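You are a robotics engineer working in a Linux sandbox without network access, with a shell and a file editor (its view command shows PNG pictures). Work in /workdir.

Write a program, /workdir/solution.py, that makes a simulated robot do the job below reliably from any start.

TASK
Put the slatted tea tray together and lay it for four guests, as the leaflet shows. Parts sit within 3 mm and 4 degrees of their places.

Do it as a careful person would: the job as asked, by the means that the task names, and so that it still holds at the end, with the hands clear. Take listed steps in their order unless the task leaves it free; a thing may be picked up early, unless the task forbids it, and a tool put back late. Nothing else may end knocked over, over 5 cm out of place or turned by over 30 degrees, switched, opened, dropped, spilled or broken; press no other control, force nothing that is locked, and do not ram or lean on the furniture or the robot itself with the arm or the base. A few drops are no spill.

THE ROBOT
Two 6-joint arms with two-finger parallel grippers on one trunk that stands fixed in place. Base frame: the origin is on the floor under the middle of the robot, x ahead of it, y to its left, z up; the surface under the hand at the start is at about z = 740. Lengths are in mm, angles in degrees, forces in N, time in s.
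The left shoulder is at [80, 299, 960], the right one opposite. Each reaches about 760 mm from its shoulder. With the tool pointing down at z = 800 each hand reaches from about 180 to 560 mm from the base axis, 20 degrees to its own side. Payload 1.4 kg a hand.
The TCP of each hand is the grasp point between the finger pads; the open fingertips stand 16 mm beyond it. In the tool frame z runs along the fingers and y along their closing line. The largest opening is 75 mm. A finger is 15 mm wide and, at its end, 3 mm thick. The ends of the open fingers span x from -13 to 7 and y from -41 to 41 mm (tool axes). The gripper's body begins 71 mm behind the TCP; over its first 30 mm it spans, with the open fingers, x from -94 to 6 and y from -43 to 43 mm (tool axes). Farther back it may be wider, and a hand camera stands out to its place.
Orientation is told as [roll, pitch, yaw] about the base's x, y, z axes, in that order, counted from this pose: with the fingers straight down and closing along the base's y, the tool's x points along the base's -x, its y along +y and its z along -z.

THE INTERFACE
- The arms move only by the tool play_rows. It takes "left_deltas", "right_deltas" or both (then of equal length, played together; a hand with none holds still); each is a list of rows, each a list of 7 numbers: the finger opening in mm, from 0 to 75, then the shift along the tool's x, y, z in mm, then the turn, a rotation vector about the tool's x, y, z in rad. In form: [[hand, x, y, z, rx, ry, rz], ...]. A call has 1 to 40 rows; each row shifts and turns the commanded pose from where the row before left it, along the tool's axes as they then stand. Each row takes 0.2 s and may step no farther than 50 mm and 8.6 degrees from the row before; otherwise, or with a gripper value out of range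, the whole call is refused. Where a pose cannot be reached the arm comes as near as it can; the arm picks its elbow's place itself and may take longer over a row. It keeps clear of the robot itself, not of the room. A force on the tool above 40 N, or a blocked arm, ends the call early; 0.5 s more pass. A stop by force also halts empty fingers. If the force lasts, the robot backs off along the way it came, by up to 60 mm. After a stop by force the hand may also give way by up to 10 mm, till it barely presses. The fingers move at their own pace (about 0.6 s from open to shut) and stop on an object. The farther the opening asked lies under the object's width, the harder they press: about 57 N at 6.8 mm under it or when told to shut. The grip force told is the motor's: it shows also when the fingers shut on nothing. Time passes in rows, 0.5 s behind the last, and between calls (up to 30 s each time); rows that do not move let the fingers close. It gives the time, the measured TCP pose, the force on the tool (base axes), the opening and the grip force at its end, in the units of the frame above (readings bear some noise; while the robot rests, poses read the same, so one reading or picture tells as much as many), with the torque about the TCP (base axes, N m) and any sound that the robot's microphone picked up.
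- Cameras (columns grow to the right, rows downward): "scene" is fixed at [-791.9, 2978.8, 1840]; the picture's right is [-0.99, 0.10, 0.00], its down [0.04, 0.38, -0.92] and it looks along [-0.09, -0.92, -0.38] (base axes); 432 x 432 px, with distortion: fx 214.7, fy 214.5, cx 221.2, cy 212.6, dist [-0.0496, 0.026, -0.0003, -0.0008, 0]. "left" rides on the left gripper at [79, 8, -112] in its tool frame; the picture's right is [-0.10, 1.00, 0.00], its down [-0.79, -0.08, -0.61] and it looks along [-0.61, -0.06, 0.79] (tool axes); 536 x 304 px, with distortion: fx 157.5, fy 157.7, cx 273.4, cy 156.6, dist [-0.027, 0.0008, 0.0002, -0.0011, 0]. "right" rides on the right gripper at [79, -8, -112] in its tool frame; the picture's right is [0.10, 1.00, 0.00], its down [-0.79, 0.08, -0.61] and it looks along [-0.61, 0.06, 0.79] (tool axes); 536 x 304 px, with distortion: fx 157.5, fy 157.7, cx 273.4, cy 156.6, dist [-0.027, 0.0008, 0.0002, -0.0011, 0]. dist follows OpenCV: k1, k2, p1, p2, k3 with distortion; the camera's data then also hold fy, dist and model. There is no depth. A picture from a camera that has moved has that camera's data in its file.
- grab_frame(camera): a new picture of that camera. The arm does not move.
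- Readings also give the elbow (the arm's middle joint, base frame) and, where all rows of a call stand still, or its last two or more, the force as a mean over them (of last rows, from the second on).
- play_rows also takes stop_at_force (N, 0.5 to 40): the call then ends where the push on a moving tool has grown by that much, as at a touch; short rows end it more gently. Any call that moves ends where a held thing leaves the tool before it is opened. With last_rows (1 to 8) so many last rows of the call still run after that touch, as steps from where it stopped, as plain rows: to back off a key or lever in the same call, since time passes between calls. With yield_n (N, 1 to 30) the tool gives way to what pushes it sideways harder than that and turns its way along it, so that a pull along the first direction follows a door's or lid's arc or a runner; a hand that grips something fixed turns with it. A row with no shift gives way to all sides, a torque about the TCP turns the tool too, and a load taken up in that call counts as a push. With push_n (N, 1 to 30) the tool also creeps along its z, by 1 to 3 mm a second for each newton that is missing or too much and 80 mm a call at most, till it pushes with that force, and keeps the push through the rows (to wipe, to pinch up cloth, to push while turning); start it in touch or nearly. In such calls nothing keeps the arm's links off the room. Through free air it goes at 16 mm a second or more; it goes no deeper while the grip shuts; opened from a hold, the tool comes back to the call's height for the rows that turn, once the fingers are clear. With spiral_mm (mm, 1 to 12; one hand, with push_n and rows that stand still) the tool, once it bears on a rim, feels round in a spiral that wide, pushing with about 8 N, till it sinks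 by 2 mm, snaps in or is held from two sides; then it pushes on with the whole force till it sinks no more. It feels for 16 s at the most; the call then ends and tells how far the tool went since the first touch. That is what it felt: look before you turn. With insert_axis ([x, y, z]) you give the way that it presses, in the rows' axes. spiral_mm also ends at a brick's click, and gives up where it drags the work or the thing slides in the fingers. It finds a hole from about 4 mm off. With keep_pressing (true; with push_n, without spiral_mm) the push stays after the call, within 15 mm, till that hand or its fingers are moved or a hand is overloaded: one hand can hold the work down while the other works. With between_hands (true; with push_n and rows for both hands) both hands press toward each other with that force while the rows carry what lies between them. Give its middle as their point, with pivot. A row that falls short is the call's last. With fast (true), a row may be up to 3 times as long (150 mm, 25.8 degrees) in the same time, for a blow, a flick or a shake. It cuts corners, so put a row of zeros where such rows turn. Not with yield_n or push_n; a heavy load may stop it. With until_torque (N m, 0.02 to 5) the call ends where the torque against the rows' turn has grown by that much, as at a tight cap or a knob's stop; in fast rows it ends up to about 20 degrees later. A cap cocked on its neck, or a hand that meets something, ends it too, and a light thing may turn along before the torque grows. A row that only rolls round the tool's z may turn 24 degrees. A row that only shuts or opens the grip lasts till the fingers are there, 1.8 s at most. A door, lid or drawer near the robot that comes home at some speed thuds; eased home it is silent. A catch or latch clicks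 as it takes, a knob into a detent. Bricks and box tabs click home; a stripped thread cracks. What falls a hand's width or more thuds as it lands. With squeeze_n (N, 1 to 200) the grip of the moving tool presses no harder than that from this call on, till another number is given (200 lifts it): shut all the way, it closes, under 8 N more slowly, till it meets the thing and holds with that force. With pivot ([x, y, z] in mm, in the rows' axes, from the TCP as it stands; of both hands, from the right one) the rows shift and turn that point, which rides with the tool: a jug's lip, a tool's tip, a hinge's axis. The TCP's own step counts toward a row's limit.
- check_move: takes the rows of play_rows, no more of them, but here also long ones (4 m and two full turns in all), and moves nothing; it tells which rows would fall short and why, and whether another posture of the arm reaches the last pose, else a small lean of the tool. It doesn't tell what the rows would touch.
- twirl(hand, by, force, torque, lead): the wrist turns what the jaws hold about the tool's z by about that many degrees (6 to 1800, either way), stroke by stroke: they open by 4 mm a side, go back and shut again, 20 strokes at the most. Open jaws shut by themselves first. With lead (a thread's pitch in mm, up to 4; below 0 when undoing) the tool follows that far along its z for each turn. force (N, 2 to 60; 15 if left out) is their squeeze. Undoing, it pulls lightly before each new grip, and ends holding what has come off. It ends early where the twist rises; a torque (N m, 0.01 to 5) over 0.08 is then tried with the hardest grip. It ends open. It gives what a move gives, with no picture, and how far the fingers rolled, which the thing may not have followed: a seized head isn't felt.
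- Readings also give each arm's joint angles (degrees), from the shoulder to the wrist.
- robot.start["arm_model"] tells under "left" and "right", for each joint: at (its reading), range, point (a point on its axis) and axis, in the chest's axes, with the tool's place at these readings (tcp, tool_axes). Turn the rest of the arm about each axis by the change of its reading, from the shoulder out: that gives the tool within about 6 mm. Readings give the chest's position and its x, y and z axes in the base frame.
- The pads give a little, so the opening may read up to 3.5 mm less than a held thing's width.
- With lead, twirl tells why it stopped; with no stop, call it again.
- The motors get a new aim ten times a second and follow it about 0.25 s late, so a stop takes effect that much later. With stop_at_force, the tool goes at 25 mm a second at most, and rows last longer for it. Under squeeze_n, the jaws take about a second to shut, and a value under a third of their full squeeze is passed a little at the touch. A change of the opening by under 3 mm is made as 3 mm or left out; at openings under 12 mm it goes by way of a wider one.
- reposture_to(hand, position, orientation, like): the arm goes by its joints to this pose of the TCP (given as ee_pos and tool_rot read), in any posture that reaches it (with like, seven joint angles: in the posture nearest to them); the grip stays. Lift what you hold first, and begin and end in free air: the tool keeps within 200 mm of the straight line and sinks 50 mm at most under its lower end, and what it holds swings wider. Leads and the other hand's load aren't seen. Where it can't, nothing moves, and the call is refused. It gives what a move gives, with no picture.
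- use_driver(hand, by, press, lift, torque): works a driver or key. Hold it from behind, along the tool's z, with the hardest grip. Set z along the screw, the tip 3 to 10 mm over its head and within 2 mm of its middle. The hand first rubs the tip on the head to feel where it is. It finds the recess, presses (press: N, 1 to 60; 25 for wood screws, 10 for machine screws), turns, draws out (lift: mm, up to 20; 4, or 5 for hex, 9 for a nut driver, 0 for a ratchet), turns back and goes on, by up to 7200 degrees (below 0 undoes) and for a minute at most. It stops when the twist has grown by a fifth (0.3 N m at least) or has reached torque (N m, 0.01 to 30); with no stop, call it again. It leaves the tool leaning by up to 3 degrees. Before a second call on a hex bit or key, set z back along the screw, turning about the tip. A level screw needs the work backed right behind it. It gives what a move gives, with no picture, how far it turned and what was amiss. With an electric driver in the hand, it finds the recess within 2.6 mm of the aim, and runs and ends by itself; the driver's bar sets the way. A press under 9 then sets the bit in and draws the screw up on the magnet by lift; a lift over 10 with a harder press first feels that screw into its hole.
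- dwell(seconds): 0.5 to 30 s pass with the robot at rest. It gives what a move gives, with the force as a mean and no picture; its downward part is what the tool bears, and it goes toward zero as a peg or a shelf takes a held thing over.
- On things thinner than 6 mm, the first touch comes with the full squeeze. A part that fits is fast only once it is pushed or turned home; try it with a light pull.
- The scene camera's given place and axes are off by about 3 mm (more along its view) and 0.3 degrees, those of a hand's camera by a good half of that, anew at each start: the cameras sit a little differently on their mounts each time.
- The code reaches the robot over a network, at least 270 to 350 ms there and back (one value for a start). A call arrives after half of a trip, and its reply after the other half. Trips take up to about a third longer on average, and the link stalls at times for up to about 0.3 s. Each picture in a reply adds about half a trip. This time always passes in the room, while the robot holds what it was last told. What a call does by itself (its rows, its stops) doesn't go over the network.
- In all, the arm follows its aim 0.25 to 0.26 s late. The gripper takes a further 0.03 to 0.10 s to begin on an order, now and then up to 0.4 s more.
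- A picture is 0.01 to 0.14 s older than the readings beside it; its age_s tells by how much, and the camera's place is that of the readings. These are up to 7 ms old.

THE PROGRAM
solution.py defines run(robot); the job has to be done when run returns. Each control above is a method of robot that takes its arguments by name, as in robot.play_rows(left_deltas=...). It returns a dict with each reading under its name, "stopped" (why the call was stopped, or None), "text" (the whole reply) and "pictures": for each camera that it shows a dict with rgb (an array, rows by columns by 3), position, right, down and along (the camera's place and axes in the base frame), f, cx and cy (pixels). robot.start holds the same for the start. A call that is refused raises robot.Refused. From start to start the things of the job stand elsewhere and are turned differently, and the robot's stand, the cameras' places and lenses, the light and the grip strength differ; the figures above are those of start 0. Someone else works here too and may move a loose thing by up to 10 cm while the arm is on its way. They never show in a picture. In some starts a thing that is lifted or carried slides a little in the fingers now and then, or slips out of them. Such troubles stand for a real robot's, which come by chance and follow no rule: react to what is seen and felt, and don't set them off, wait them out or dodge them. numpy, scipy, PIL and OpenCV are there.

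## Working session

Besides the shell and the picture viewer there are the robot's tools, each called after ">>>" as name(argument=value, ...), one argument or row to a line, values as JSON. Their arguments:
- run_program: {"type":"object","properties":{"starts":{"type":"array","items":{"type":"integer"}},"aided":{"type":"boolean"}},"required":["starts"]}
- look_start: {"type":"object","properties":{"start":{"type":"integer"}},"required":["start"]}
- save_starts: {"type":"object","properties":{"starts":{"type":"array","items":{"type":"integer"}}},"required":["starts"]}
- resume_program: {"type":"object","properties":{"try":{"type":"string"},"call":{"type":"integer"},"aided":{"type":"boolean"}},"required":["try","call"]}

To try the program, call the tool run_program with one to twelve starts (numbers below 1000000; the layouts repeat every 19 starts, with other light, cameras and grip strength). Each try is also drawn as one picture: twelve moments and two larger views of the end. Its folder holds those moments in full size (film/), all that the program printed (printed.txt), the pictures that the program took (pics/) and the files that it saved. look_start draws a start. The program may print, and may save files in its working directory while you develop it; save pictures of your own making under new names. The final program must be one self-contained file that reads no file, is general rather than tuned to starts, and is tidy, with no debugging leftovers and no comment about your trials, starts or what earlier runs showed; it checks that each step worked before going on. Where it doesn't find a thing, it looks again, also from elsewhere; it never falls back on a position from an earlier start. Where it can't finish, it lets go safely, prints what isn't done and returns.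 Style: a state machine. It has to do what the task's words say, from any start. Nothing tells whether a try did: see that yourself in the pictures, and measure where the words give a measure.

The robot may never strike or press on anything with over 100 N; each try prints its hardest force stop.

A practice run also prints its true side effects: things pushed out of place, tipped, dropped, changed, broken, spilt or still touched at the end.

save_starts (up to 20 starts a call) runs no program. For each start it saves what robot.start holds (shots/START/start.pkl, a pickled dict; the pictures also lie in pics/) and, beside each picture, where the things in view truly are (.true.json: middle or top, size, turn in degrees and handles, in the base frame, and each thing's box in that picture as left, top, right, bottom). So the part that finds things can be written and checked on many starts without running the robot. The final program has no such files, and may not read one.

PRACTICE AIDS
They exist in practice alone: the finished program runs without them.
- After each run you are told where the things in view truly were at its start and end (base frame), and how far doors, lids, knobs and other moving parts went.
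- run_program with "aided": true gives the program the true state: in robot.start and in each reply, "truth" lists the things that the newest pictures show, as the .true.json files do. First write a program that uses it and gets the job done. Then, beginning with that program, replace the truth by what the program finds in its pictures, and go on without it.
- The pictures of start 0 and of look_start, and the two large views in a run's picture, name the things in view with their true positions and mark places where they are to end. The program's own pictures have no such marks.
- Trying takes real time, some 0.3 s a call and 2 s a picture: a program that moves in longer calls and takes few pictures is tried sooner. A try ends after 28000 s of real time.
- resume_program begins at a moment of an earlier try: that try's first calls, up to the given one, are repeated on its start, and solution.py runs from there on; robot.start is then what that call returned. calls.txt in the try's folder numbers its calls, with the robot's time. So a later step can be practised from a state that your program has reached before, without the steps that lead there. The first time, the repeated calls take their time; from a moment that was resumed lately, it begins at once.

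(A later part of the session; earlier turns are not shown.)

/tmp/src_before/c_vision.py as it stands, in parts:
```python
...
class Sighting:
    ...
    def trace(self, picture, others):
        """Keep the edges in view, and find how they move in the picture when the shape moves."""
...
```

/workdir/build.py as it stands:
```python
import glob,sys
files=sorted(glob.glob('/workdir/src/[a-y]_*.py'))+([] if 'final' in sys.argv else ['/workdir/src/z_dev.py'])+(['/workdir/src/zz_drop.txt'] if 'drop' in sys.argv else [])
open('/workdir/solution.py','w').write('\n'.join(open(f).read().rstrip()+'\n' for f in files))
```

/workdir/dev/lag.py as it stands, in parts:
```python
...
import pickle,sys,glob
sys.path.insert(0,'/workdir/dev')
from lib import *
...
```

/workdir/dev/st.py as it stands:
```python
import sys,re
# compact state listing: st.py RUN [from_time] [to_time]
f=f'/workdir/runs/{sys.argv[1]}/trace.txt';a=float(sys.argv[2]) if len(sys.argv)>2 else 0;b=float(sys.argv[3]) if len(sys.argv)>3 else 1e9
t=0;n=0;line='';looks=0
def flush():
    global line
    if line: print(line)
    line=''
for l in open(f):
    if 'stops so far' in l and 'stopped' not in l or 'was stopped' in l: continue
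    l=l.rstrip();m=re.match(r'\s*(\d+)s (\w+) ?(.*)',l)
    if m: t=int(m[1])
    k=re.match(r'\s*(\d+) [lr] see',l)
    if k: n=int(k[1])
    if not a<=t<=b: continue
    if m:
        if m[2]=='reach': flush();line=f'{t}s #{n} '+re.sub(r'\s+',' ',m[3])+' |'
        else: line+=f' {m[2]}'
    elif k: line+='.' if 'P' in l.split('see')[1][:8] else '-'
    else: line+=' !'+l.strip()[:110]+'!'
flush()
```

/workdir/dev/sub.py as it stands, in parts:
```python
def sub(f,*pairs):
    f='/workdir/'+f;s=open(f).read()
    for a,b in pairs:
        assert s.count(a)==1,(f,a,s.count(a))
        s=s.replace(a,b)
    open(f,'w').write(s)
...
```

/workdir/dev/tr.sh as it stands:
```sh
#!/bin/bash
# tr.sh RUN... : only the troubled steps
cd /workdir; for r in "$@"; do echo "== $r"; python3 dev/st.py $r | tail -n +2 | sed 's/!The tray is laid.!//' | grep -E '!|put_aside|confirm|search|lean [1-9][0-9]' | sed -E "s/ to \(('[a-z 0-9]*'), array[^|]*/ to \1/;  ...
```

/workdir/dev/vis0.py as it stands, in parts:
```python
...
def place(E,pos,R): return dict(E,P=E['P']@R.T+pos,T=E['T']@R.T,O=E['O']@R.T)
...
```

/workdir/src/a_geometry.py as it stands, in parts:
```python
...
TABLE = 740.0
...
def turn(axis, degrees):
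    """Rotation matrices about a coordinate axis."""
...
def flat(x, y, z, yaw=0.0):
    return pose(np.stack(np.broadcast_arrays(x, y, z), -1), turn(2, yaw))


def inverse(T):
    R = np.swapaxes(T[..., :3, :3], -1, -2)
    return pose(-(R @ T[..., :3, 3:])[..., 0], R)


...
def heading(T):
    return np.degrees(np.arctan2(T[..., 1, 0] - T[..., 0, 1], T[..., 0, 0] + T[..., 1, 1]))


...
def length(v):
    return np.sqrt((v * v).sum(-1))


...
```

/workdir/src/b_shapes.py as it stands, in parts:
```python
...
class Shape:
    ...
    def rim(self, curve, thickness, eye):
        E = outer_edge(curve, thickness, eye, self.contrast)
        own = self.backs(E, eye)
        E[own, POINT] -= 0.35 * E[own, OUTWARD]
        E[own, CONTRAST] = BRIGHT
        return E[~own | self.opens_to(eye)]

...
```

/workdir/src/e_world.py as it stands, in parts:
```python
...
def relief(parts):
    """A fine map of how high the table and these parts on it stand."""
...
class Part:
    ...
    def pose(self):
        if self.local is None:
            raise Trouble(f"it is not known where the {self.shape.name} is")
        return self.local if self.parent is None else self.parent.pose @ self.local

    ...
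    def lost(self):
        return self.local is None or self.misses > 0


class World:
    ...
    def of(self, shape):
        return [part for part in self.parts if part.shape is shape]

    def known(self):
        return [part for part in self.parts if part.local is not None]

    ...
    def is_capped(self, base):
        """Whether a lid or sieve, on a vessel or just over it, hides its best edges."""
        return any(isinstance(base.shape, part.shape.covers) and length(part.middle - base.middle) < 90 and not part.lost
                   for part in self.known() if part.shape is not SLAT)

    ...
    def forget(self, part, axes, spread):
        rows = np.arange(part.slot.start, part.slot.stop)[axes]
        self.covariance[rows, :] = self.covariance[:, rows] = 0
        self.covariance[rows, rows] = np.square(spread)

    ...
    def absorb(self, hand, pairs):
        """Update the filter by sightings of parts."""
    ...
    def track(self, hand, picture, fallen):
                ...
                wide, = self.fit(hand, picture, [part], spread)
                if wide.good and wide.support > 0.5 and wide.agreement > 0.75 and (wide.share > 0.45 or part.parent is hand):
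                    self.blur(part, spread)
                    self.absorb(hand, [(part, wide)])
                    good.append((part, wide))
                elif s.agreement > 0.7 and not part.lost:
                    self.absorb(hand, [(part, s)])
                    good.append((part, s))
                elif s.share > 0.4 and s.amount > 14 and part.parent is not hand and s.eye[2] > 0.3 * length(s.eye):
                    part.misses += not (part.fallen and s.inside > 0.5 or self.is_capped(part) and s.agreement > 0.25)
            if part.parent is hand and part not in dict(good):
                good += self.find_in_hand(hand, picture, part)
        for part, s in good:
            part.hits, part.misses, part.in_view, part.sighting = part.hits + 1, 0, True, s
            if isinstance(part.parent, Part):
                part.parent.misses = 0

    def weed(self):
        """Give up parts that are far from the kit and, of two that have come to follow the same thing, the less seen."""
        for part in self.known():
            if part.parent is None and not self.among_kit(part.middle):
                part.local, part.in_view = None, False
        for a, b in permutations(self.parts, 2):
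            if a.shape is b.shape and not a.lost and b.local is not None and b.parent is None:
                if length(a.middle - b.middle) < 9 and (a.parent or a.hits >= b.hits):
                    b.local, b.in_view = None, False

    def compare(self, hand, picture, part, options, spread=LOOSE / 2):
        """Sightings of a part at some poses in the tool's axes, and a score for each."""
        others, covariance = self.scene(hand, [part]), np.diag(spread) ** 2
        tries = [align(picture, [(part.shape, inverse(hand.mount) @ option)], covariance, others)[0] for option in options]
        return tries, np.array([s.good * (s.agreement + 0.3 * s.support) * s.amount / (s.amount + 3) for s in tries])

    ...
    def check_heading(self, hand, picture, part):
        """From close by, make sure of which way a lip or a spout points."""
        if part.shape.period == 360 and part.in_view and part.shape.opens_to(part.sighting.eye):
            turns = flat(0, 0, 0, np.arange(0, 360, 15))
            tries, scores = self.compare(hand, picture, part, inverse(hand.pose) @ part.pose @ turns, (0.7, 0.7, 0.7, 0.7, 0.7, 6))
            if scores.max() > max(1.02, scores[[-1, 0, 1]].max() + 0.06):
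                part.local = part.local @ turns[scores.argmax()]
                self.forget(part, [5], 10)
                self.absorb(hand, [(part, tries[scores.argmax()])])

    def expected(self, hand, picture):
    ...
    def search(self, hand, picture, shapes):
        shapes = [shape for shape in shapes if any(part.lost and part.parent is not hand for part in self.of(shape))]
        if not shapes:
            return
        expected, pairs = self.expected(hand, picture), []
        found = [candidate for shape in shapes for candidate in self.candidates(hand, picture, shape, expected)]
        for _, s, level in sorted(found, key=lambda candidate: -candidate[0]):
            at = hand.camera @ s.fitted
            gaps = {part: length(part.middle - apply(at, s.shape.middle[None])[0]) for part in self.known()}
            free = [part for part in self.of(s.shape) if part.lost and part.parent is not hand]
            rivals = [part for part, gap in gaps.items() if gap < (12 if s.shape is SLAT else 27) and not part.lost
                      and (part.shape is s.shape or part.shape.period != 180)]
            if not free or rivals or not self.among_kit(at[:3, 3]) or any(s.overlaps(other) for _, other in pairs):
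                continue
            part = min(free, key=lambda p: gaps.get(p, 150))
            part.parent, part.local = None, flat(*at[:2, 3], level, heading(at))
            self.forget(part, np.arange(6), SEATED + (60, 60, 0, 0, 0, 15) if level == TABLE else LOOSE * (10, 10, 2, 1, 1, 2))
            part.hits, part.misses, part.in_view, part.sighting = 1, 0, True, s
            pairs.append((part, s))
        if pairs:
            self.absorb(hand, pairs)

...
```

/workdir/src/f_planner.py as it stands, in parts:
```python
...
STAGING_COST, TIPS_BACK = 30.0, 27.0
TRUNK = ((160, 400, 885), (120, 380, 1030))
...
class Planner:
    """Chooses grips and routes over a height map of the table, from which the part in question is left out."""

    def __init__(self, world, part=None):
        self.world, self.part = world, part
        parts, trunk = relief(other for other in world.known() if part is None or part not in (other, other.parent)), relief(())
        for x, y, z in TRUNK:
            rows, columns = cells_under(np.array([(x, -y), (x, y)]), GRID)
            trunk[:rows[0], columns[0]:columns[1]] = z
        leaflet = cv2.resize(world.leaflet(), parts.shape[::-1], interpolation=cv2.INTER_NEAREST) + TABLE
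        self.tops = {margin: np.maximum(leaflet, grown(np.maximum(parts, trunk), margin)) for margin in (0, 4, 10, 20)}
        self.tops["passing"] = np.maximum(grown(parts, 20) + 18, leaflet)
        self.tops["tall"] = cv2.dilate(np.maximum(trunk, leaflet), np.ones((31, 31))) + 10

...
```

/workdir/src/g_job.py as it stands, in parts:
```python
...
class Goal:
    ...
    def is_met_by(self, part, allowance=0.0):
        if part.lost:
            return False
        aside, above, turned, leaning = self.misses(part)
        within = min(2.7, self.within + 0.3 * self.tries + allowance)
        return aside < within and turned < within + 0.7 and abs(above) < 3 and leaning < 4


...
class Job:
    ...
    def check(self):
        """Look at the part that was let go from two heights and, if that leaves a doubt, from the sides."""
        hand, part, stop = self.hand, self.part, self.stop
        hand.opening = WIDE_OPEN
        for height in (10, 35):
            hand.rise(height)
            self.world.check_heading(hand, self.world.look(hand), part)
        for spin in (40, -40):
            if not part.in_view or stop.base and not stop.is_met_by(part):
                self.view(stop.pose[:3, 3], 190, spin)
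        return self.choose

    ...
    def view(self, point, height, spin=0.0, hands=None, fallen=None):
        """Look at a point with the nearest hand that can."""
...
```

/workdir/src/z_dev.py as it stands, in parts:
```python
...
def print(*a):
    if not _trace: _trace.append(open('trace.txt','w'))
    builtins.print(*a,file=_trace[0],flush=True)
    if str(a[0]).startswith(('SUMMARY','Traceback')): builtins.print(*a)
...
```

```bash
cd /workdir; cat > /tmp/e.py <<'E'
import sys; sys.path.insert(0,'/workdir/dev')
from sub import *
sub('src/e_world.py',
("""        return self.local is None or self.misses > 0
""","""        return self.local is None or self.misses >= 1
"""),
("""                elif s.share > 0.4 and s.amount > 14 and part.parent is not hand and s.eye[2] > 0.3 * length(s.eye):
                    part.misses += not (part.fallen and s.inside > 0.5 or self.is_capped(part) and s.agreement > 0.25)
""","""                elif s.share > 0.4 and s.amount > 14 and part.parent is not hand:
                    self.count_miss(part, s)
"""),
("""    def weed(self):""","""    def count_miss(self, part, s):
        \"\"\"A picture that should show a part does not. One that has been put in its place is not given up so soon.\"\"\"
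        steepness, weight = (0.5, 0.5) if part.parent else (0.3, 1)
        excused = part.fallen and s.inside > 0.5 or self.is_capped(part) and s.agreement > 0.25
        if s.eye[2] > steepness * length(s.eye) and not excused:
            part.misses += weight

    def weed(self):"""),
("""            if scores.max() > max(1.02, scores[[-1, 0, 1]].max() + 0.06):
                part.local = part.local @ turns[scores.argmax()]
                self.forget(part, [5], 10)
                self.absorb(hand, [(part, tries[scores.argmax()])])
""","""            best = scores.argmax() if scores.max() > scores[0] + 0.06 else 0
            turned = heading(inverse(part.pose) @ hand.camera @ tries[best].fitted)
            if scores[best] > 1.02 and abs(turned) > 4:
                part.local = part.local @ flat(0, 0, 0, turned)
                self.forget(part, [5], 10)
                self.absorb(hand, [(part, tries[best])])

    def check_ends(self, hand, picture, part, place):
        \"\"\"From the side, tell a slat that lies in its pockets from one with an end up on the frame's rim.\"\"\"
        ends = product((0, SLAT.height), repeat=2)
        options = np.array([place @ pose((0, 0, (a + b) / 2), turn(0, np.degrees((b - a) / 2 / SLAT.half[1]))) for a, b in ends])
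        tries, scores = self.compare(hand, picture, part, inverse(hand.pose) @ options, (1, 1.5, 0.5, 0.3, 0.3, 0.7))
        if scores.max() > 1.02:
            part.local = inverse(part.parent.pose) @ hand.camera @ tries[scores.argmax()].fitted
"""),
("""            free = [part for part in self.of(s.shape) if part.lost and part.parent is not hand]
""","""            free = [part for part in self.of(s.shape) if part.lost and part.parent is not hand
                    and (part.parent is None or gaps.get(part, 0) < 100)]
"""),
)
E
cat dev/sub.py; grep -n "misses" src/*.py | grep -v "def misses\|\.misses(" ; cat > dev/yawerr.py <<'E'
import re,glob,sys,numpy as np
for d in sorted(sum((glob.glob(f'/workdir/runs/{p}*') for p in sys.argv[1:]),[])):
    goal=state=None;res={}
    for l in open(d+'/trace.txt'):
        m=re.match(r' *(\d+)s (\w+) (.*)',l)
        if m:
            state=m[2]
            if state=='reach': goal=m[3].split(' left')[0].split(' right')[0]
            continue
        m=re.search(r'(\d+) [lr] see.*est \[([^]]*)\] yaw (\S+).*TRUE \[([^]]*)\] yaw (\S+)',l)
        if m and state=='check' and goal in('pitcher','teapot'): res[goal]=(m[1],float(m[3]),float(m[5]))
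    print(d[-12:],res)
E
python3 dev/yawerr.py 029 028 027
```

```text
def sub(f,*pairs):
    f='/workdir/'+f;s=open(f).read()
    for a,b in pairs:
        assert s.count(a)==1,(f,a,s.count(a))
        s=s.replace(a,b)
    open(f,'w').write(s)
def between(f,a,b,new):
    f='/workdir/'+f;s=open(f).read();assert s.count(a)==1,(a,s.count(a));i=s.index(a);j=s.index(b,i+1) if b else len(s);open(f,'w').write(s[:i]+new+s[j:])
src/e_world.py:44:        self.hits = self.misses = 0
src/e_world.py:77:        return self.local is None or self.misses > 0
src/e_world.py:159:        part.parent, part.local, part.misses = None, flat(*part.pose[:2, 3], TABLE, heading(part.pose)), 1
src/e_world.py:245:                    part.misses += not (part.fallen and s.inside > 0.5 or self.is_capped(part) and s.agreement > 0.25)
src/e_world.py:249:            part.hits, part.misses, part.in_view, part.sighting = part.hits + 1, 0, True, s
src/e_world.py:251:                part.parent.misses = 0
src/e_world.py:365:            part.hits, part.misses, part.in_view, part.sighting = 1, 0, True, s
src/e_world.py:384:        part.parent, part.local, part.hits, part.misses = hand, inverse(hand.pose) @ T, len(pictures), 0
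src/g_job.py:114:            self.part.misses += 1
src/g_job.py:161:            part.misses += 1
src/g_job.py:182:        part.misses = 0
src/g_job.py:319:            part.misses += 1
027_start100 {'pitcher': ('430', -0.4, 0.0), 'teapot': ('481', 0.4, 1.0)}
027_start101 {'pitcher': ('444', 1.1, 1.0), 'teapot': ('519', 0.1, 0.0)}
027_start102 {'pitcher': ('361', 0.6, 1.0), 'teapot': ('445', 0.2, 0.0)}
027_start103 {'pitcher': ('379', 0.4, 1.0), 'teapot': ('448', -0.2, 0.0)}
027_start104 {'pitcher': ('519', 0.2, 1.0), 'teapot': ('589', 0.3, 0.0)}
027_start105 {'pitcher': ('391', 0.7, 1.0), 'teapot': ('487', -0.8, -1.0)}
027_start106 {'pitcher': ('406', 1.1, 2.0), 'teapot': ('473', -0.7, 0.0)}
027_start107 {'pitcher': ('390', -0.0, 0.0), 'teapot': ('447', 0.0, 0.0)}
027_start108 {'pitcher': ('399', -0.0, -1.0), 'teapot': ('455', 0.1, 0.0)}
027_start109 {'pitcher': ('350', -0.4, -2.0), 'teapot': ('401', -0.5, 0.0)}
027_start110 {'pitcher': ('409', -0.1, 1.0), 'teapot': ('503', -0.5, 0.0)}
027_start111 {'pitcher': ('302', 0.7, 0.0), 'teapot': ('371', -0.1, 0.0)}
028_start112 {'pitcher': ('402', 0.4, 0.0), 'teapot': ('480', -0.2, 0.0)}
028_start113 {'pitcher': ('500', 1.2, 1.0)}
028_start114 {'pitcher': ('395', 0.1, 0.0), 'teapot': ('440', 0.1, 0.0)}
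028_start115 {'pitcher': ('335', 0.3, 1.0), 'teapot': ('395', -0.5, 0.0)}
028_start116 {'pitcher': ('480', 0.1, 0.0), 'teapot': ('573', 0.3, 0.0)}
028_start117 {'pitcher': ('674', -1.2, -3.0), 'teapot': ('837', -1.3, -2.0)}
028_start118 {'pitcher': ('368', 1.0, 0.0), 'teapot': ('431', -0.1, 0.0)}
028_start123 {'pitcher': ('434', 0.0, 0.0), 'teapot': ('512', 0.2, 0.0)}
028_start125 {'pitcher': ('243', -0.3, 0.0), 'teapot': ('327', -0.0, 0.0)}
028_start127 {'pitcher': ('318', -0.7, -1.0), 'teapot': ('444', -0.2, 0.0)}
028_start144 {'pitcher': ('371', 1.1, 2.0), 'teapot': ('426', -0.6, 0.0)}
028_start146 {'pitcher': ('400', 0.4, 1.0), 'teapot': ('517', -0.2, 0.0)}
029_start113 {'pitcher': ('617', -0.2, 0.0)}
029_start116 {'pitcher': ('434', -1.1, -26.0), 'teapot': ('512', -0.1, 0.0)}
029_start117 {'pitcher': ('414', -0.6, 0.0), 'teapot': ('542', 0.3, 0.0)}
029_start123 {'pitcher': ('418', 0.2, 0.0), 'teapot': ('499', 0.4, 0.0)}
029_start129 {'pitcher': ('343', -0.5, 0.0), 'teapot': ('382', 0.3, 0.0)}
029_start132 {'pitcher': ('407', 0.5, -1.0)}
029_start136 {'pitcher': ('661', -0.5, 0.0), 'teapot': ('774', 0.0, 0.0)}
029_start138 {'pitcher': ('349', -0.1, 0.0), 'teapot': ('391', -0.2, 0.0)}
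029_start142 {'pitcher': ('453', 0.5, 0.0), 'teapot': ('510', 0.1, 0.0)}
029_start144 {'pitcher': ('354', 0.0, 0.0), 'teapot': ('426', -0.1, 0.0)}
029_start151 {'pitcher': ('392', 0.9, 0.0)}
029_start155 {'pitcher': ('428', -1.3, -2.0), 'teapot': ('556', -1.5, -2.0)}
```

```bash
cd /workdir; python3 /tmp/e.py; cat > /tmp/e.py <<'E'
import sys; sys.path.insert(0,'/workdir/dev')
from sub import *
sub('src/e_world.py',
("""        tries, scores = self.compare(hand, picture, part, inverse(hand.pose) @ options, (1, 1.5, 0.5, 0.3, 0.3, 0.7))
        if scores.max() > 1.02:
            part.local = inverse(part.parent.pose) @ hand.camera @ tries[scores.argmax()].fitted
""","""        _, scores = self.compare(hand, picture, part, inverse(hand.pose) @ options, (1, 1.5, 0.5, 0.3, 0.3, 0.7))
        if scores.max() > max(1.0, scores[0] + 0.03):
            part.local = part.local @ inverse(part.pose) @ options[scores.argmax()]
"""))
sub('src/g_job.py',
("""        for spin in (40, -40):
            if not part.in_view or stop.base and not stop.is_met_by(part):
""","""        if part.shape is SLAT and stop.base and stop.is_met_by(part):
            picture = self.view((stop.pose @ flat(-75 * np.sign(stop.place[0, 3]), -40, 0))[:3, 3], 180, hands=[hand])
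            if picture:
                self.world.check_ends(hand, picture, part, stop.pose)
            return self.choose
        for spin in (40, -40):
            if not part.in_view or stop.base and not stop.is_met_by(part):
"""))
sub('src/f_planner.py',
("""        for x, y, z in TRUNK:
            rows, columns""","""        if part is None and not world.frame.lost and any(other.lost for other in world.parts):
            parts = np.maximum(parts, TABLE + TALLEST + FRAME.height * (relief([world.frame]) > TABLE))
        for x, y, z in TRUNK:
            rows, columns"""),
('''    """Chooses grips and routes over a height map of the table, from which the part in question is left out."""''',
'''    """Chooses grips and routes over a height map of the table, from which the part in question is left out.
    While any part is lost, an empty hand keeps over whatever might stand on the table or the tray."""'''))
E
python3 /tmp/e.py; sed -n 1,20p src/f_planner.py; grep -n "Planner(" src/*.py; cat src/d_arm.py
```

```text
# ----------------------------------------------------------------------------------------------------------- planner

FINGERTIP = 16.0
TILTS = (-30, -20, -10, 0, 10, 20, 30, 38, 45, 50, 54, 58, 61)
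ALL_ROUND = np.arange(0, 360, 15)
STAGING_COST, TIPS_BACK = 30.0, 27.0
TRUNK = ((160, 400, 885), (120, 380, 1030))
GUARDED = np.array([(x, y, -71.0) for x in (-94, 6) for y in (-43, 43)] + [(6.5, y, FINGERTIP) for y in (-41, 41)])
GUARD_FRONT = np.array([177] * 4 + [165] * 2)


class Grips:
    """A family of ways to hold a shape, as tool poses in its axes; those of one kind differ only by its symmetry.

    The pads touch the shape at the height `contact`, `depth` above the fingertips. Lifted by `entry` they are clear of it.
    With a skew (twist, roll, shift) the hand comes in at another pose, and the part gives way as the fingers close.
    """

    def __init__(self, shape, width, opening, contact, depth, squeeze, headings, offsets=(0,), skews=((0, 0, 0),),
src/g_job.py:107:        plans = {part: Planner(self.world, part).plan(target, self.banned) for part in parts}
src/g_job.py:111:            self.part, plan = load, Planner(self.world, load).plan(load.pose, self.banned, direct=False)
src/g_job.py:150:        planner, planned = Planner(self.world, part), part.pose
src/g_job.py:154:        hand.follow(Planner(self.world).route(hand, raised(self.grasp_pose(), self.entry() + 40)))
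src/g_job.py:165:        costs = Planner(self.world, part).pick_costs(hand, grips, part.resting, hand.opening)
src/g_job.py:200:        planner, held = Planner(self.world, part), part.local
src/g_job.py:214:        spot = Planner(self.world, self.part).spot_for(self.hand, self.grips.release)
src/g_job.py:387:        gap = -Planner(self.world, part).depths(apply(part.pose, part.shape.surface), 0)[0]
src/g_job.py:404:            hand.follow(Planner(self.world).route(hand, flat(205, 510 * hand.sign, 1000, 55 * hand.sign) @ pose(R=DOWN)), 200)
src/g_job.py:409:        planner = Planner(self.world)

# -------------------------------------------------------------------------------------------------------------- arms

UPPER_ARM, FOREARM, WRIST, ELBOW_BEND = 264.0, 252.24, 74.2, 13.72
TOOL, DOWN = np.array([44.0, 0.0, 166.1]), np.diag([-1.0, 1.0, -1.0])
LOWEST, HIGHEST = np.array([-148, -88, 2, -88, 2, -118.0]), np.array([173, 118, 175, 88, 178, 118.0])
WIDE_OPEN, STRAIGHTEST = 75.0, 37.0
FRICTION = np.array([0.25, 0.75, 0.4, 0.35, 0.35, 0.4])

# Spread of an arm's errors: joint offsets, sag, slack in the gears, the tool's offset, and what wanders with the posture.
ARM_ERRORS = np.r_[[1.2] * 6, [0.4] * 3, [0.15] * 6, [5] * 3, [3] * 3, [1.5] * 3, [0.4] * 3]
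OFFSET, WANDER = slice(15, 21), slice(21, 27)


class Trouble(Exception):
    """A step did not go as planned."""


def from_reading(position, angles):
    return pose(position, Rotation.from_euler("xyz", angles, degrees=True).as_matrix() @ DOWN)


def within_limits(q):
    return np.clip(q, LOWEST + 2, HIGHEST - 2)


class Hand:
    """One arm. Its pose is where the tool truly is, as far as the pictures have told."""

    def __init__(self, robot, side):
        self.robot, self.side, self.sign = robot, side, 1 if side == "left" else -1
        self.shoulder = np.array([60.0, 300.0 * self.sign, 960.0])
        self.gripper, self.wood = Gripper(self.sign), WOOD
        self.errors, self.slack, self.travelled = np.zeros(len(ARM_ERRORS)), np.zeros(6), 0.0
        self.bias, self.friction, self.held_up = np.zeros(6), FRICTION.copy(), False
        self.read(robot.start)
        self.aim, self.command, self.opening = self.forward(self.q), self.q, WIDE_OPEN
        shot = robot.start["pictures"][side]
        axes = Rotation.from_matrix(np.c_[shot["right"], shot["down"], shot["along"]]).as_matrix()
        self.mount = inverse(self.forward(self.q)) @ pose(shot["position"], axes)
        self.mount_doubt = np.diag([2.0, 2.0, 2.0, 0.1, 0.1, 0.1]) ** 2

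    # ---- kinematics

    def forward(self, q):
        q, s = np.moveaxis(np.asarray(q, float), -1, 0), self.sign
        a, b = np.radians(q[1]), np.radians(q[1] + q[2] - ELBOW_BEND)
        swing = turn(2, -s * q[0])
        pitch = swing @ turn(1, q[1] + q[2] + q[3] - 180)
        R = pitch @ turn(0, s * (q[4] - 90)) @ turn(2, s * q[5]) @ DOWN
        out, up = 20 + UPPER_ARM * np.sin(a) + FOREARM * np.sin(b), UPPER_ARM * np.cos(a) + FOREARM * np.cos(b)
        wrist = self.shoulder + swing[..., 0] * out[..., None] + UP * up[..., None] - WRIST * pitch[..., 2]
        return pose(wrist + R @ TOOL, R)

    def backward(self, T):
        """Joint angles for a pose, or for the nearest one if it is too far, and their margin to the arm's limits."""
        s, R = self.sign, T[..., :3, :3]
        W = T[..., :3, 3] - R @ TOOL - self.shoulder
        swing = np.degrees(np.arctan2(W[..., 1], W[..., 0]))
        M = turn(2, -swing) @ R @ DOWN
        pitch, roll = np.arctan2(M[..., 0, 2], M[..., 2, 2]), -np.arcsin(np.clip(M[..., 1, 2], -1, 1))
        out, up = length(W[..., :2]) + WRIST * np.sin(pitch) - 20, W[..., 2] + WRIST * np.cos(pitch)
        span = np.hypot(out, up)
        bend = np.arccos(np.clip((span ** 2 - UPPER_ARM ** 2 - FOREARM ** 2) / (2 * UPPER_ARM * FOREARM), -1, 0.985))
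        lift = np.arctan2(out, up) - np.arctan2(FOREARM * np.sin(bend), UPPER_ARM + FOREARM * np.cos(bend))
        lift, bend, pitch, roll, spin = np.degrees([lift, bend, pitch, roll, np.arctan2(M[..., 1, 0], M[..., 1, 1])])
        q = np.stack([-s * swing, lift, bend + ELBOW_BEND, pitch + 180 - lift - bend - ELBOW_BEND, 90 + s * roll, s * spin], -1)
        limits = np.minimum(q - LOWEST, HIGHEST - q).min(-1)
        return q, np.minimum(np.minimum(UPPER_ARM + FOREARM - span, limits), (length(W[..., :2]) - 90) / 3)

    def joint_errors(self, q):
        """How the true joint angles differ from the read ones, per unit of each error."""
        hand = -0.4 * np.sin(np.radians(q[..., 1] + q[..., 2] + q[..., 3] - 180))
        elbow = hand + np.sin(np.radians(q[..., 1] + q[..., 2] - ELBOW_BEND))
        load = np.stack([elbow + 1.5 * np.sin(np.radians(q[..., 1])) - 1.5, elbow - 1, hand], -1)
        table = np.zeros(q.shape + (15,))
        table[..., :6], table[..., 9:] = np.eye(6), np.diag(self.slack)
        table[..., [1, 2, 3], [6, 7, 8]] = load
        return table

    def offset(self):
        return nudge(self.errors[OFFSET] + self.errors[WANDER])

    def pose_at(self, q):
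        return self.forward(q + self.joint_errors(q) @ self.errors[:15]) @ self.offset()

    def joints_for(self, T):
        """The readings at which the tool truly has this pose, and the margin to the arm's limits."""
        true, margin = self.backward(T @ inverse(self.offset()))
        q = true - self.joint_errors(true) @ self.errors[:15]
        q = true - self.joint_errors(q) @ self.errors[:15]
        return q, np.minimum(margin, self.backward(self.forward(q))[1])

    def joints_near(self, T):
        """Readings for a pose. A straight elbow reads forces that are not there, so the tool rather leans outward about its tip."""
        at, tilt = T[..., :3, 3], np.zeros(T.shape[:-2])
        outward = turn(2, np.degrees(np.arctan2(at[..., 1] - self.shoulder[1], at[..., 0] - self.shoulder[0])))

        def leaning(angle):
            return self.joints_for(pose(at, outward @ turn(1, -angle) @ outward.swapaxes(-1, -2) @ T[..., :3, :3]))[0]

        for step in 16 / 2 ** np.arange(9) if leaning(tilt)[..., 2].min() < STRAIGHTEST else ():
            q = leaning(tilt + step)
            tilt = tilt + step * ((q[..., 2] < STRAIGHTEST) & (q[..., 3] > LOWEST[3] + 3))
        return within_limits(leaning(tilt))

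    @property
    def pose(self):
        return self.pose_at(self.q)

    @property
    def camera(self):
        return self.pose @ self.mount

    def sensitivity(self):
        """How the tool moves, in its own axes, per unit of each error."""
        here = self.pose
        joints = np.array([difference(here, T) for T in self.pose_at(self.q + 0.01 * np.eye(6))]).T * 100
        return np.hstack([joints @ self.joint_errors(self.q), np.eye(6), np.eye(6)])

    # ---- motion

    def read(self, reply):
        self.q = self.backward(from_reading(reply[self.side + "_ee_pos"], reply[self.side + "_tool_rot"]))[0]
        self.width, self.force = reply[self.side + "_grip_width"], np.array(reply[self.side + "_force"])

    def passed(self, waypoints):
        """Follow the slack in the gears along the joint angles that the arm went through."""
        for step in np.diff(waypoints, axis=0):
            self.slack = np.clip(self.slack + step / 0.15, -1, 1)
            self.travelled += length(step)

    def anchor(self, q):
        """Make the commanded pose known again by sending the arm, joint by joint, to these readings."""
        q, before = within_limits(q), self.q
        T = self.forward(q)
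        position, angles = T[:3, 3].round(1), Rotation.from_matrix(T[:3, :3] @ DOWN).as_euler("xyz", degrees=True).round(1)
        try:
            reply = self.robot.reposture_to(hand=self.side, position=position.tolist(), orientation=angles.tolist(),
                                            like=np.insert(q, 2, 0).tolist())
            self.read(reply)
            arrived = not reply["stopped"] and np.abs(self.q - q).max() < 4
        except self.robot.Refused:
            arrived = False
        self.aim, self.command = (from_reading(position, angles), q) if arrived else (self.forward(self.q), self.q)
        self.passed([before, self.q])

    def rows(self, commands):
        """Rows that lead through joint commands, rounded as the robot rounds them."""
        for T in self.forward(commands):
            step = difference(self.aim, T)
            for left in range(int(max(length(step[:3]) / 45, length(step[3:]) / 8)) + 1, 0, -1):
                step = difference(self.aim, T) / left
                shift, twist = step[:3].round(1), np.radians(step[3:]).round(3)
                self.aim = self.aim @ nudge(np.r_[shift, np.degrees(twist)])
                yield [float(self.opening), *shift.tolist(), *twist.tolist()]

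    def play(self, commands, **options):
        """Play joint commands; a stop loses the commanded pose."""
        rows = list(self.rows(commands))
        self.command = commands[-1]
        for first in range(0, len(rows), 40):
            try:
                reply = self.robot.play_rows(**{self.side + "_deltas": rows[first:first + 40]}, **options)
                self.read(reply)
                stopped = reply["stopped"] or "out of reach" in reply["text"] and "a pose was out of reach"
            except self.robot.Refused as refusal:
                stopped = refusal
            if not stopped and first + 40 >= len(rows) and length(self.forward(self.q)[:3, 3] - self.aim[:3, 3]) > 32:
                stopped = "it rests far from its aim"
            if stopped:
                self.anchor(self.q)
                raise Trouble(f"the {self.side} arm was stopped: {stopped}")

    def follow(self, waypoints, speed=150.0, learn=True):
        """Go through joint readings, leading each joint by what it lags behind in its direction of travel. A nearly
        straight elbow has to move slowly, or the forearm swings past its aim."""
        way = np.vstack([self.q, within_limits(waypoints)])
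        poses = self.forward(way)
        steps = np.array([difference(a, b) for a, b in zip(poses, poses[1:])])
        elbow = np.abs(np.diff(90 / (np.maximum(way[:, 2] - ELBOW_BEND, 5) + 3)))
        spans = np.maximum.reduce([length(steps[:, :3]) / speed, length(steps[:, 3:]) / min(speed / 4, 30), elbow])
        time = np.r_[0, np.cumsum(spans + 1e-6)]
        ticks = np.linspace(0, time[-1], int(time[-1] / 0.2) + 2)
        way = np.stack([np.interp(ticks, time, joint) for joint in way.T], -1)
        commands, direction, mark, lag = [], np.zeros(6), way[0], self.q - self.command
        for q in way[1:]:
            moving = np.abs(q - mark) > 0.05
            direction, mark = np.where(moving, np.sign(q - mark), direction), np.where(moving, q, mark)
            lag = np.where(direction == 0, lag, self.bias - direction * self.friction)
            commands.append(q - lag)
        self.play(commands + commands[-1:])
        self.passed([*way[:-1], self.q])
        self.held_up = self.forward(self.q)[2, 3] - poses[-1, 2, 3] > 8 and poses[-1, 2, 3] < poses[:, 2, 3].max()
        if learn and not self.held_up:
            surprise = (self.q - way[-1]) * (direction != 0) / max(1, np.abs(self.q - way[-1]).max())
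            self.bias = (self.bias + np.where(np.abs(way - way[0]).max(0) > 5, 0.5, 0.4) * surprise).clip(-1.5, 1.5)
            self.friction = (self.friction - 0.2 * surprise * direction).clip(0.4 * FRICTION, 1.8 * FRICTION)

    def shift(self, T, speed=50.0, learn=True):
        """Move the tool straight to a pose near by."""
        here = self.pose
        step = difference(here, T)
        self.follow(self.joints_near(here @ nudge(np.outer((0.25, 0.5, 0.75, 1), step))), speed, learn)

    def rise(self, height, speed=70.0):
        self.shift(raised(self.pose, height), speed)

    def back_off(self, height):
        """Rise after trouble, and make sure of the commanded pose. A stretched arm is drawn in by its joints."""
        if self.q[2] > 45:
            self.rise(height, 40)
            self.anchor(self.command)
        else:
            inward = unit((self.shoulder - self.pose[:3, 3]) * (1, 1, 0))
            self.anchor(self.joints_near(pose(height * (UP + 0.15 * inward)) @ self.pose))

    def fingers(self, opening, **options):
        self.opening = opening
        self.play([self.command] * 3, **options)

    def picture(self, shot=None):
        """Take a picture; while the fingers are wide open, their outline tells where the camera sits."""
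        picture = Picture(shot or self.robot.grab_frame(camera=self.side)["pictures"][self.side], self.wood)
        self.wood = picture.wood
        if self.width > WIDE_OPEN - 0.7 and self.mount_doubt[0, 0] > 0.015:
            guess = inverse(self.mount)
            sighting, = align(picture, [(self.gripper, guess)], self.mount_doubt + np.diag([1, 1, 1, 0, 0, 0]))
            if sighting.agreement > 0.6:
                doubt = np.linalg.inv(sighting.information) + np.diag([0.2, 0.2, 0.2, 0.1, 0.1, 0.1]) ** 2
                gain = self.mount_doubt @ np.linalg.inv(self.mount_doubt + doubt)
                self.mount = inverse(guess @ nudge(gain @ difference(guess, sighting.fitted)))
                self.mount_doubt -= gain @ self.mount_doubt
        picture.mask(self.gripper, self.width, self.mount)
        return picture
```

```bash
cd /workdir; cat > /tmp/e.py <<'E'
import sys; sys.path.insert(0,'/workdir/dev')
from sub import *
sub('src/f_planner.py',
("""any(other.lost for other in world.parts):""","""any(other.lost for other in world.known() if other.shape is not SLAT):"""),
("""STAGING_COST, TIPS_BACK = 30.0, 27.0
""","""STAGING_COST, TIPS_BACK = 30.0, 27.0
TALLEST = PITCHER.height + SIEVE.height - SIEVE.plug
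"""),
("While any part is lost, an empty hand keeps","While a part is lost, an empty hand keeps"))
E
python3 /tmp/e.py; python3 build.py; dev/tr.sh 029_start117 029_start155 029_start136 029_start132 | cut -c1-260
```

```text
== 029_start117
697s #460 teapot left fam 0 at [612. 283. 740] lean 0 tilt 30 to 'teapot'|. confirm.
709s #466 teapot left fam 0 at [612 283 740. ] lean 0 tilt 30 to 'teapot'|. confirm.
1322s #895 cup 4 right fam 0 at [689 -12 739] lean 1 tilt 58 to 'table'|. grasp- !grasp: the cup is not where it was! recover.
1335s #902 cup 4 right fam 0 at [689 -12 739] lean 0 tilt 58 to 'table'|. grasp- !grasp: the cup is not where it was! recover.
1342s #908 cup 4 right fam 1 at [689 -12 739] lean 0 tilt 58 to 'table'|. grasp- !grasp: the cup is not where it was! recover.
1352s #915 cup 4 right fam 1 at [689 -12 739] lean 0 tilt 58 to 'table'|. grasp- !grasp: the cup is not where it was! recover.
1360s #921 cup 4 right fam 1 at [689 -12 739] lean 0 tilt 54 to 'table'|. grasp- !grasp: the cup is not where it was! recover.
1429s #966 cup 4 left fam 0 at [ 304 -102 740] lean 0 tilt 0 to 'cup 4'|. grasp... carry.. set_down.... check.. inspect.. finish  
== 029_start155
696s #468 teapot left fam 0 at [610 283 740] lean 0 tilt 30 to 'teapot'|. confirm.
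1290s #864 cup 4 right fam 0 at [689 -13 739] lean 0 tilt 58 to 'table'|. grasp- !grasp: the cup is not where it was! recover.
1302s #871 cup 4 right fam 0 at [689 -13 739] lean 0 tilt 58 to 'table'|. grasp- !grasp: the cup is not where it was! recover.
1309s #877 cup 4 right fam 1 at [698 -5 739] lean 0 tilt 58 to 'table'|. grasp-- !grasp: the cup is not where it was! recover.
1323s #887 cup 4 right fam 1 at [692 -10 739] lean 0 tilt 58 to 'table'|. grasp-- !grasp: the cup is not where it was! recover.
1375s #926 cup 4 right fam 0 at [ 517 -194 739] lean 0 tilt 0 to 'cup 4'|. grasp.. carry.. set_down.... check.. inspect.. finish  
== 029_start136
1044s #700 teapot left fam 0 at [611 285 740. ] lean 0 tilt 30 to 'table'|. grasp...... carry.. set_aside.... check-. confirm.
1567s #1034 cup 3 right fam 0 at [623 -84 739] lean 0 tilt 38 to 'table'|. grasp.. carry. put_aside carry.. set_aside.. search-----
1699s #1124 cup 4 right fam 0 at [688 -12 739] lean 0 tilt 58 to 'table'|. grasp- !grasp: the cup is not where it was! recover.
1744s #1154 cup 4 right fam 0 at [ 515 -196. 740. ] lean 0 tilt 0 to 'cup 4'|. grasp.. carry.. set_down.. check.. inspect.. finish  
== 029_start132
180s #110 slat 3 left fam 0 at [302 30 740] lean 0 tilt 0 to 'slat 3'|. grasp- !grasp: the slat is not where it was! recover. confirm.
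1152s #734 cup 4 left fam 0 at [628 698 739] lean 0 tilt 58 to 'table'|. grasp- !grasp: the cup is not where it was! recover.
1197s #762 cup 4 left fam 0 at [456 553 739] lean 0 tilt 0 to 'cup 4'|. grasp...... carry.. set_down..... check.. inspect.. finish  
```

```bash
cd /workdir; awk '/^ *[0-9]+s/{t=$1+0} t>=1322 && t<=1400' runs/029_start117/trace.txt | cut -c1-200; awk '/^ *[0-9]+s/{t=$1+0} t>=1705 && t<=1770' runs/029_start113/trace.txt | cut -c1-200; sed -n 20,95p src/f_planner.py
```

```text
  1322s reach cup 4 right fam 0 at [689.7 -12.9 739.7] lean 1 tilt 58 to ('table', array([ 515., -195.]))
    897 r see  5F P0.91   grasp [43.7 -2.  31.9  0.5 -0.1  0.2] M[689.6 -12.7 755.7] L1 T[699.0, 1.0, 756.0] 34.0 0
  1328s grasp 
    899 r see  2F -- ['cup']  grasp [22.5  0.8 12.2 -0.5  0.5 -0.2] M[689.6 -12.7 755.7] L1 T[699.0, 1.0, 756.0] 34.0 0
grasp: the cup is not where it was
  1330s recover 
    902 r see  4F P0.98   M[689.7 -12.7 755.7] L0 T[699.0, 1.0, 756.0] 34.0 0
  1335s reach cup 4 right fam 0 at [689.8 -12.7 739.7] lean 0 tilt 58 to ('table', array([ 515., -195.]))
    904 r see  6F P0.91   grasp [48.3  0.2 32.8 -0.1 -0.2  0.1] M[689.7 -12.5 755.7] L0 T[699.0, 1.0, 756.0] 34.0 0
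  1338s grasp 
    906 r see  2  -- ['cup']  grasp [17.6  2.3 10.1 -0.2  0.2  0.2] M[689.7 -12.5 755.7] L0 T[699.0, 1.0, 756.0] 34.0 0
grasp: the cup is not where it was
  1340s recover 
    908 r see  6F P0.91   M[689.7 -12.5 755.7] L0 T[699.0, 1.0, 756.0] 34.0 0
  1342s reach cup 4 right fam 1 at [689.8 -12.5 739.7] lean 0 tilt 58 to ('table', array([ 305., -105.]))
    910 r see  4F P0.91   grasp [52.4  6.1 27.3  0.1  0.9 -0.2] M[689.7 -12.4 755.7] L0 T[699.0, 1.0, 756.0] 34.0 0
  1345s grasp 
    912 r see  2F -- ['cup']  grasp [15.8  1.1  8.5 -0.6  0.5 -0.1] M[689.7 -12.4 755.7] L0 T[699.0, 1.0, 756.0] 34.0 0
grasp: the cup is not where it was
  1348s recover 
    915 r see  4F P0.95   M[689.8 -12.4 755.7] L0 T[699.0, 1.0, 756.0] 34.0 0
  1352s reach cup 4 right fam 1 at [689.9 -12.4 739.7] lean 0 tilt 58 to ('table', array([ 305., -105.]))
    917 r see  5F P0.86   grasp [51.7 -3.7 29.7  0.3 -0.   0.3] M[689.8 -12.3 755.7] L0 T[699.0, 1.0, 756.0] 34.0 0
  1356s grasp 
    919 r see  3F -- ['cup']  grasp [12.5 -0.9  9.4 -0.1 -0.6 -0.5] M[689.8 -12.3 755.7] L0 T[699.0, 1.0, 756.0] 34.0 0
grasp: the cup is not where it was
  1359s recover 
    921 r see  5F P0.93   M[689.8 -12.3 755.7] L0 T[699.0, 1.0, 756.0] 34.0 0
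  1360s reach cup 4 right fam 1 at [689.9 -12.3 739.7] lean 0 tilt 54 to ('table', array([ 305., -105.]))
    923 r see  5F P0.93   grasp [41.2  2.4 33.9  0.2  0.   0.1] M[689.8 -12.2 755.7] L0 T[699.0, 1.0, 756.0] 34.0 0
  1364s grasp 
    925 r see  3F -- ['cup']  grasp [ 8.9 -2.1  9.  -0.4 -0.9  0. ] M[689.8 -12.2 755.7] L0 T[699.0, 1.0, 756.0] 34.0 0
grasp: the cup is not where it was
  1366s recover 
    927 r see  5F P0.95   M[689.9 -12.2 755.7] L0 T[699.0, 1.0, 756.0] 34.0 0
  1368s reach cup 4 right fam 1 at [690.  -12.2 739.7] lean 0 tilt 61 to ('table', array([ 305., -105.]))
    929 r see  4F P0.95   grasp [50.5 -1.7 22.1  0.4  0.8 -0.5] M[689.8 -12.1 755.7] L0 T[699.0, 1.0, 756.0] 34.0 0
  1372s grasp 
    931 r see  2F --   grasp [16.9  0.2  8.4 -0.5 -0.1 -0. ] M[689.8 -12.1 755.7] L0 T[699.0, 1.0, 756.0] 34.0 0
    934 r see  2F --   grasp [21.2 -0.3  8.5 -0.1  0.9  0.2] M[689.8 -12.1 755.7] L0 T[699.0, 1.0, 756.0] 34.0 0
    937 r see  2F --   grasp [17.7  1.   8.3 -0.2  0.7  0.2] M[689.8 -12.1 755.7] L0 T[699.0, 1.0, 756.0] 34.0 0
    940 r see  2F --   grasp [13.6  0.6  6.6 -0.1 -0.1  0.1] M[689.8 -12.1 755.7] L0 T[699.0, 1.0, 756.0] 34.0 0
    942 r see  2F --   grasp [-2.9 -0.   0.8  0.  -1.   0.1] M[689.8 -12.1 755.7] L0 T[699.0, 1.0, 756.0] 34.0 0
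    945 r see  2F --   grasp [ 6.1  0.2  0.7 -0.2  1.   0. ] M[689.9 -12.1 755.7] L0 T[699.0, 1.0, 756.0] 34.0 0
    948 r see  1F --   grasp [ 0.1 -0.8 -0.7  0.4 -0.3  0.1] M[689.8 -12.1 755.7] L0 T[699.0, 1.0, 756.0] 34.0 0
  1399s carry width 46.2
    951 r see  4F P0.56   inhand [-0.  -0.6  2.1 -0.4  0.5  0.4]
    953 r see  6  P0.72   est [-0.5 -0.3 21.6] yaw -0.0 lean 1.5 inhand [-1.3 -0.4  2.6 -0.6 -0.1  0.5]
  1705s reach cup 4 left fam 0 at [628.1 698.9 739.7] lean 1 tilt 59 to ('table', array([455., 555.]))
   1125 l see  1  P0.91   grasp [55.4 -0.2 35.6 -0.3  0.7  0.2]
  1711s grasp 
   1127 l see  0  --   grasp [16.3 -2.4 10.3  0.1  0.4 -0.3]
   1130 l see  0  -- ['cup']  grasp [20.1 -2.4 11.9  0.2  0.4 -0.1]
grasp: the cup is not where it was
  1717s recover 
   1133 l see  1  P0.93  
  1722s reach cup 4 left fam 0 at [628.3 699.2 739.7] lean 1 tilt 59 to ('table', array([455., 555.]))
   1135 l see  1  P0.75   grasp [37.2 -3.1 31.2  0.3 -1.7 -0.6]
  1724s grasp 
   1137 l see  0  -- ['cup']  grasp [15.3 -0.5  9.8  0.1 -0.7 -0.2]
grasp: the cup is not where it was
  1727s recover 
   1139 l see  1  P0.91  
  1728s reach cup 4 left fam 1 at [628.6 699.4 739.6] lean 1 tilt 59 to ('table', array([455., 555.]))
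   1141 l see  1  P0.94   grasp [49.   4.3 30.2 -0.2 -0.1  0. ]
  1732s grasp 
   1143 l see  0  --   grasp [10.4  0.8  7.2 -0.1 -0.6 -0.1]
   1146 l see  0  --   grasp [ 6.1 -0.6  5.6  0.1 -0.3  0. ]
   1149 l see  0  -- ['cup']  grasp [19.4 -0.8  9.1  0.1  0.5  0.2]
grasp: the cup is not where it was
  1741s recover 
   1152 l see  1  P0.98  
  1746s reach cup 4 left fam 1 at [628.7 699.5 739.6] lean 1 tilt 58 to ('table', array([455., 555.]))
   1154 l see  1  P0.90   grasp [54.4 -0.5 30.  -0.1  0.7  0.1]
  1749s grasp 
   1156 l see  0  --   grasp [ 9.4 -1.2  8.8  0.2 -0.3  0.1]
   1159 l see  0  --   grasp [11.8  1.   7.6 -0.2 -0.3 -0.2]
   1161 l see  0  --   grasp [-2.3  0.4  0.7 -0.1 -0.7 -0.2]
   1164 l see  0  --   grasp [ 3.6  0.4  0.3 -0.1  0.6  0.2]
   1167 l see  1  P0.60   grasp [-2.  -1.2  1.4  0.1 -0.5 -0.3]
   1170 l see  0  --   grasp [ 8.2  0.3  0.5 -0.1  1.2  0.2]

    def __init__(self, shape, width, opening, contact, depth, squeeze, headings, offsets=(0,), skews=((0, 0, 0),),
                 tilts=TILTS, cost=0.0):
        self.width, self.opening, self.release, self.squeeze = width, opening, width + (2 if shape is SLAT else 9), squeeze
        self.entry, self.least_cost = shape.height - contact + depth + 7, cost
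        yaw, tilt, offset, skew = (grid.ravel() for grid in np.meshgrid(headings, tilts, offsets, range(len(skews))))
        twist, roll, shift = np.array(skews, float)[skew].T
        dip = np.maximum(0, depth * np.cos(np.radians(tilt)) + 5.5 * np.abs(np.sin(np.radians(tilt))) - depth)
        spot = flat(0, 0, contact + dip, yaw) @ flat(offset, 0, 0)
        tool = pose(R=turn(1, -tilt) @ DOWN) @ flat(0, 0, depth - FINGERTIP)
        held, approach = spot @ tool, spot @ flat(0, shift, 0, twist) @ pose(R=turn(0, roll)) @ tool
        closed, wide = (np.vstack([Gripper(sign).cloud(gap) for sign in (-1, 1)]) for gap in (width + 9, opening))
        tips = apply(approach, wide[wide[:, 2] > 10])[..., 2].min(1)
        approach = raised(approach, np.where(roll != 0, 0.3 - tips, 0))

        def clear(T, cloud, lifts):
            points = np.vstack([apply(raised(T, lift), cloud) for lift in lifts])
            return shape.distance(points[points[:, 2] < shape.height + 3]).min(initial=9) > 2

        fits = np.array([clear(a, closed, (0, 12, 24)) and clear(b, wide, (0, 12, 24)) for a, b in zip(held, approach)])
        self.held, self.approach = held[fits], approach[fits]
        self.cost = (cost + 0.35 * np.abs(tilt) + 0.008 * tilt ** 2 + 0.2 * np.abs(offset) + 0.2 * np.maximum(offset, 0)
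                     + 0.5 * np.abs(twist) + 0.3 * np.abs(shift))[fits]
        kinds = np.c_[yaw % (shape.period or 1), tilt, offset][fits]
        _, self.samples, self.kind = np.unique(kinds, axis=0, return_index=True, return_inverse=True)

    def best_of_kind(self, costs):
        best = np.full(len(self.samples), np.inf)
        np.minimum.at(best, self.kind, costs)
        return best[self.kind]


class Pinches:
    """Ways to hold a part that has fallen over: from all round some lines through it, each the y axis of a pose. As the
    tool can lean only so far, the part still leans by `left` when it is set down."""
    least_cost = 50.0

    def __init__(self, shape, width, opening, squeeze, lines):
        self.width, self.opening, self.release, self.squeeze = width, opening, opening, squeeze
        self.entry = 50
        tilt, depth = (grid.ravel() for grid in np.meshgrid(np.arange(0, 360, 9), (4, 9)))
        held = (lines[:, None] @ pose(R=turn(1, tilt)) @ flat(0, 0, depth - FINGERTIP)).reshape(-1, 4, 4)
        cloud = Gripper(1).cloud(width + 12)
        fits = shape.distance(apply(held, cloud[cloud[:, 2] > -80])).min(1) > 2
        self.held = self.approach = held[fits]
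        self.left = np.maximum(90 * self.held[:, 2, 1] ** 2, 180 - lean(self.held) - np.where(self.held[:, 2, 0] < 0, 53, 35))
        self.cost = self.least_cost + self.left + 60 * (self.left > TIPS_BACK) + np.tile(9 - depth, len(lines))[fits]


def either_way(*angles):
    return sorted({(base + sign * angle) % 360 for base in (0, 180) for sign in (-1, 1) for angle in angles})


# The first family of each shape is the one to set it in its place with; the others only fetch it from an awkward spot.
GRIPS = {
    PAN: [Grips(PAN, 6, 30, 17, 8, 45, (0, 180), (-16, 0))],
    SLAT: [Grips(SLAT, 30, 46, 10, 6, 40, (90, 270), (-60, -30, 0, 25, 50)),
           Grips(SLAT, 30, 46, 10, 6, 40, (90, 270), (-45, 0, 45), [(0, r, s * r) for r in (-10, 10) for s in (0, -0.45)],
                 (-20, 0, 20), 25),
           Grips(SLAT, 30, 62, 10, 6, 40, (90, 270), (-62, -30, 0), [(t, 0, 0) for t in (-30, -15, 15, 30)], TILTS[3:11], 20)],
    TEAPOT: [Grips(TEAPOT, 57, 75, 20, 10, 25, either_way(0, 15, 30, 40, 48, 55, 62)),
             Grips(TEAPOT, 42, 58, 52, 7, 30, ALL_ROUND, tilts=TILTS[3:], cost=15),
             Grips(TEAPOT, 7.5, 36, 36, 12, 45, (0, 180), (-46,), [(t, 0, 0) for t in (-20, -10, 0, 10, 20)], TILTS[3:], 20)],
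    PITCHER: [Grips(PITCHER, 56, 75, 22, 10, 25, either_way(0, 15, 30, 45, 60)),
              Grips(PITCHER, 50, 70, 54, 8, 30, either_way(0, 15, 30, 45, 60), tilts=TILTS[7:], cost=10)],
    SIEVE: [Grips(SIEVE, 58, 75, 24.5, 8, 15, ALL_ROUND)],
    LID: [Grips(LID, 12, 34, 23.5, 6, 18, ALL_ROUND)],
    CUP: [Grips(CUP, 47.5, 75, 30.5, 11, 16, ALL_ROUND),
          Grips(CUP, 47.5, 75, 30.5, 7, 16, ALL_ROUND, tilts=TILTS[8:], cost=10)]}
UPWARDS = pose(R=turn(0, np.array([90, -90])))
PINCHES = {
    PAN: [],
    SLAT: [Pinches(SLAT, 12, 34, 40, np.vstack([flat(x, y, 6) @ UPWARDS for x in (-9, 9) for y in (-25, 0, 25)]))],
    TEAPOT: [Pinches(TEAPOT, 57, 75, 25, np.vstack([flat(0, 0, 20, ALL_ROUND), flat(0, 0, 28.5, ALL_ROUND[::3]) @ UPWARDS[0]]))],
    PITCHER: [Pinches(PITCHER, 56, 75, 25, flat(0, 0, 22, ALL_ROUND))],
    SIEVE: [Pinches(SIEVE, 57, 75, 15, flat(0, 0, 21, ALL_ROUND)), Pinches(SIEVE, 36, 56, 15, flat(0, 0, 7, ALL_ROUND))],
```

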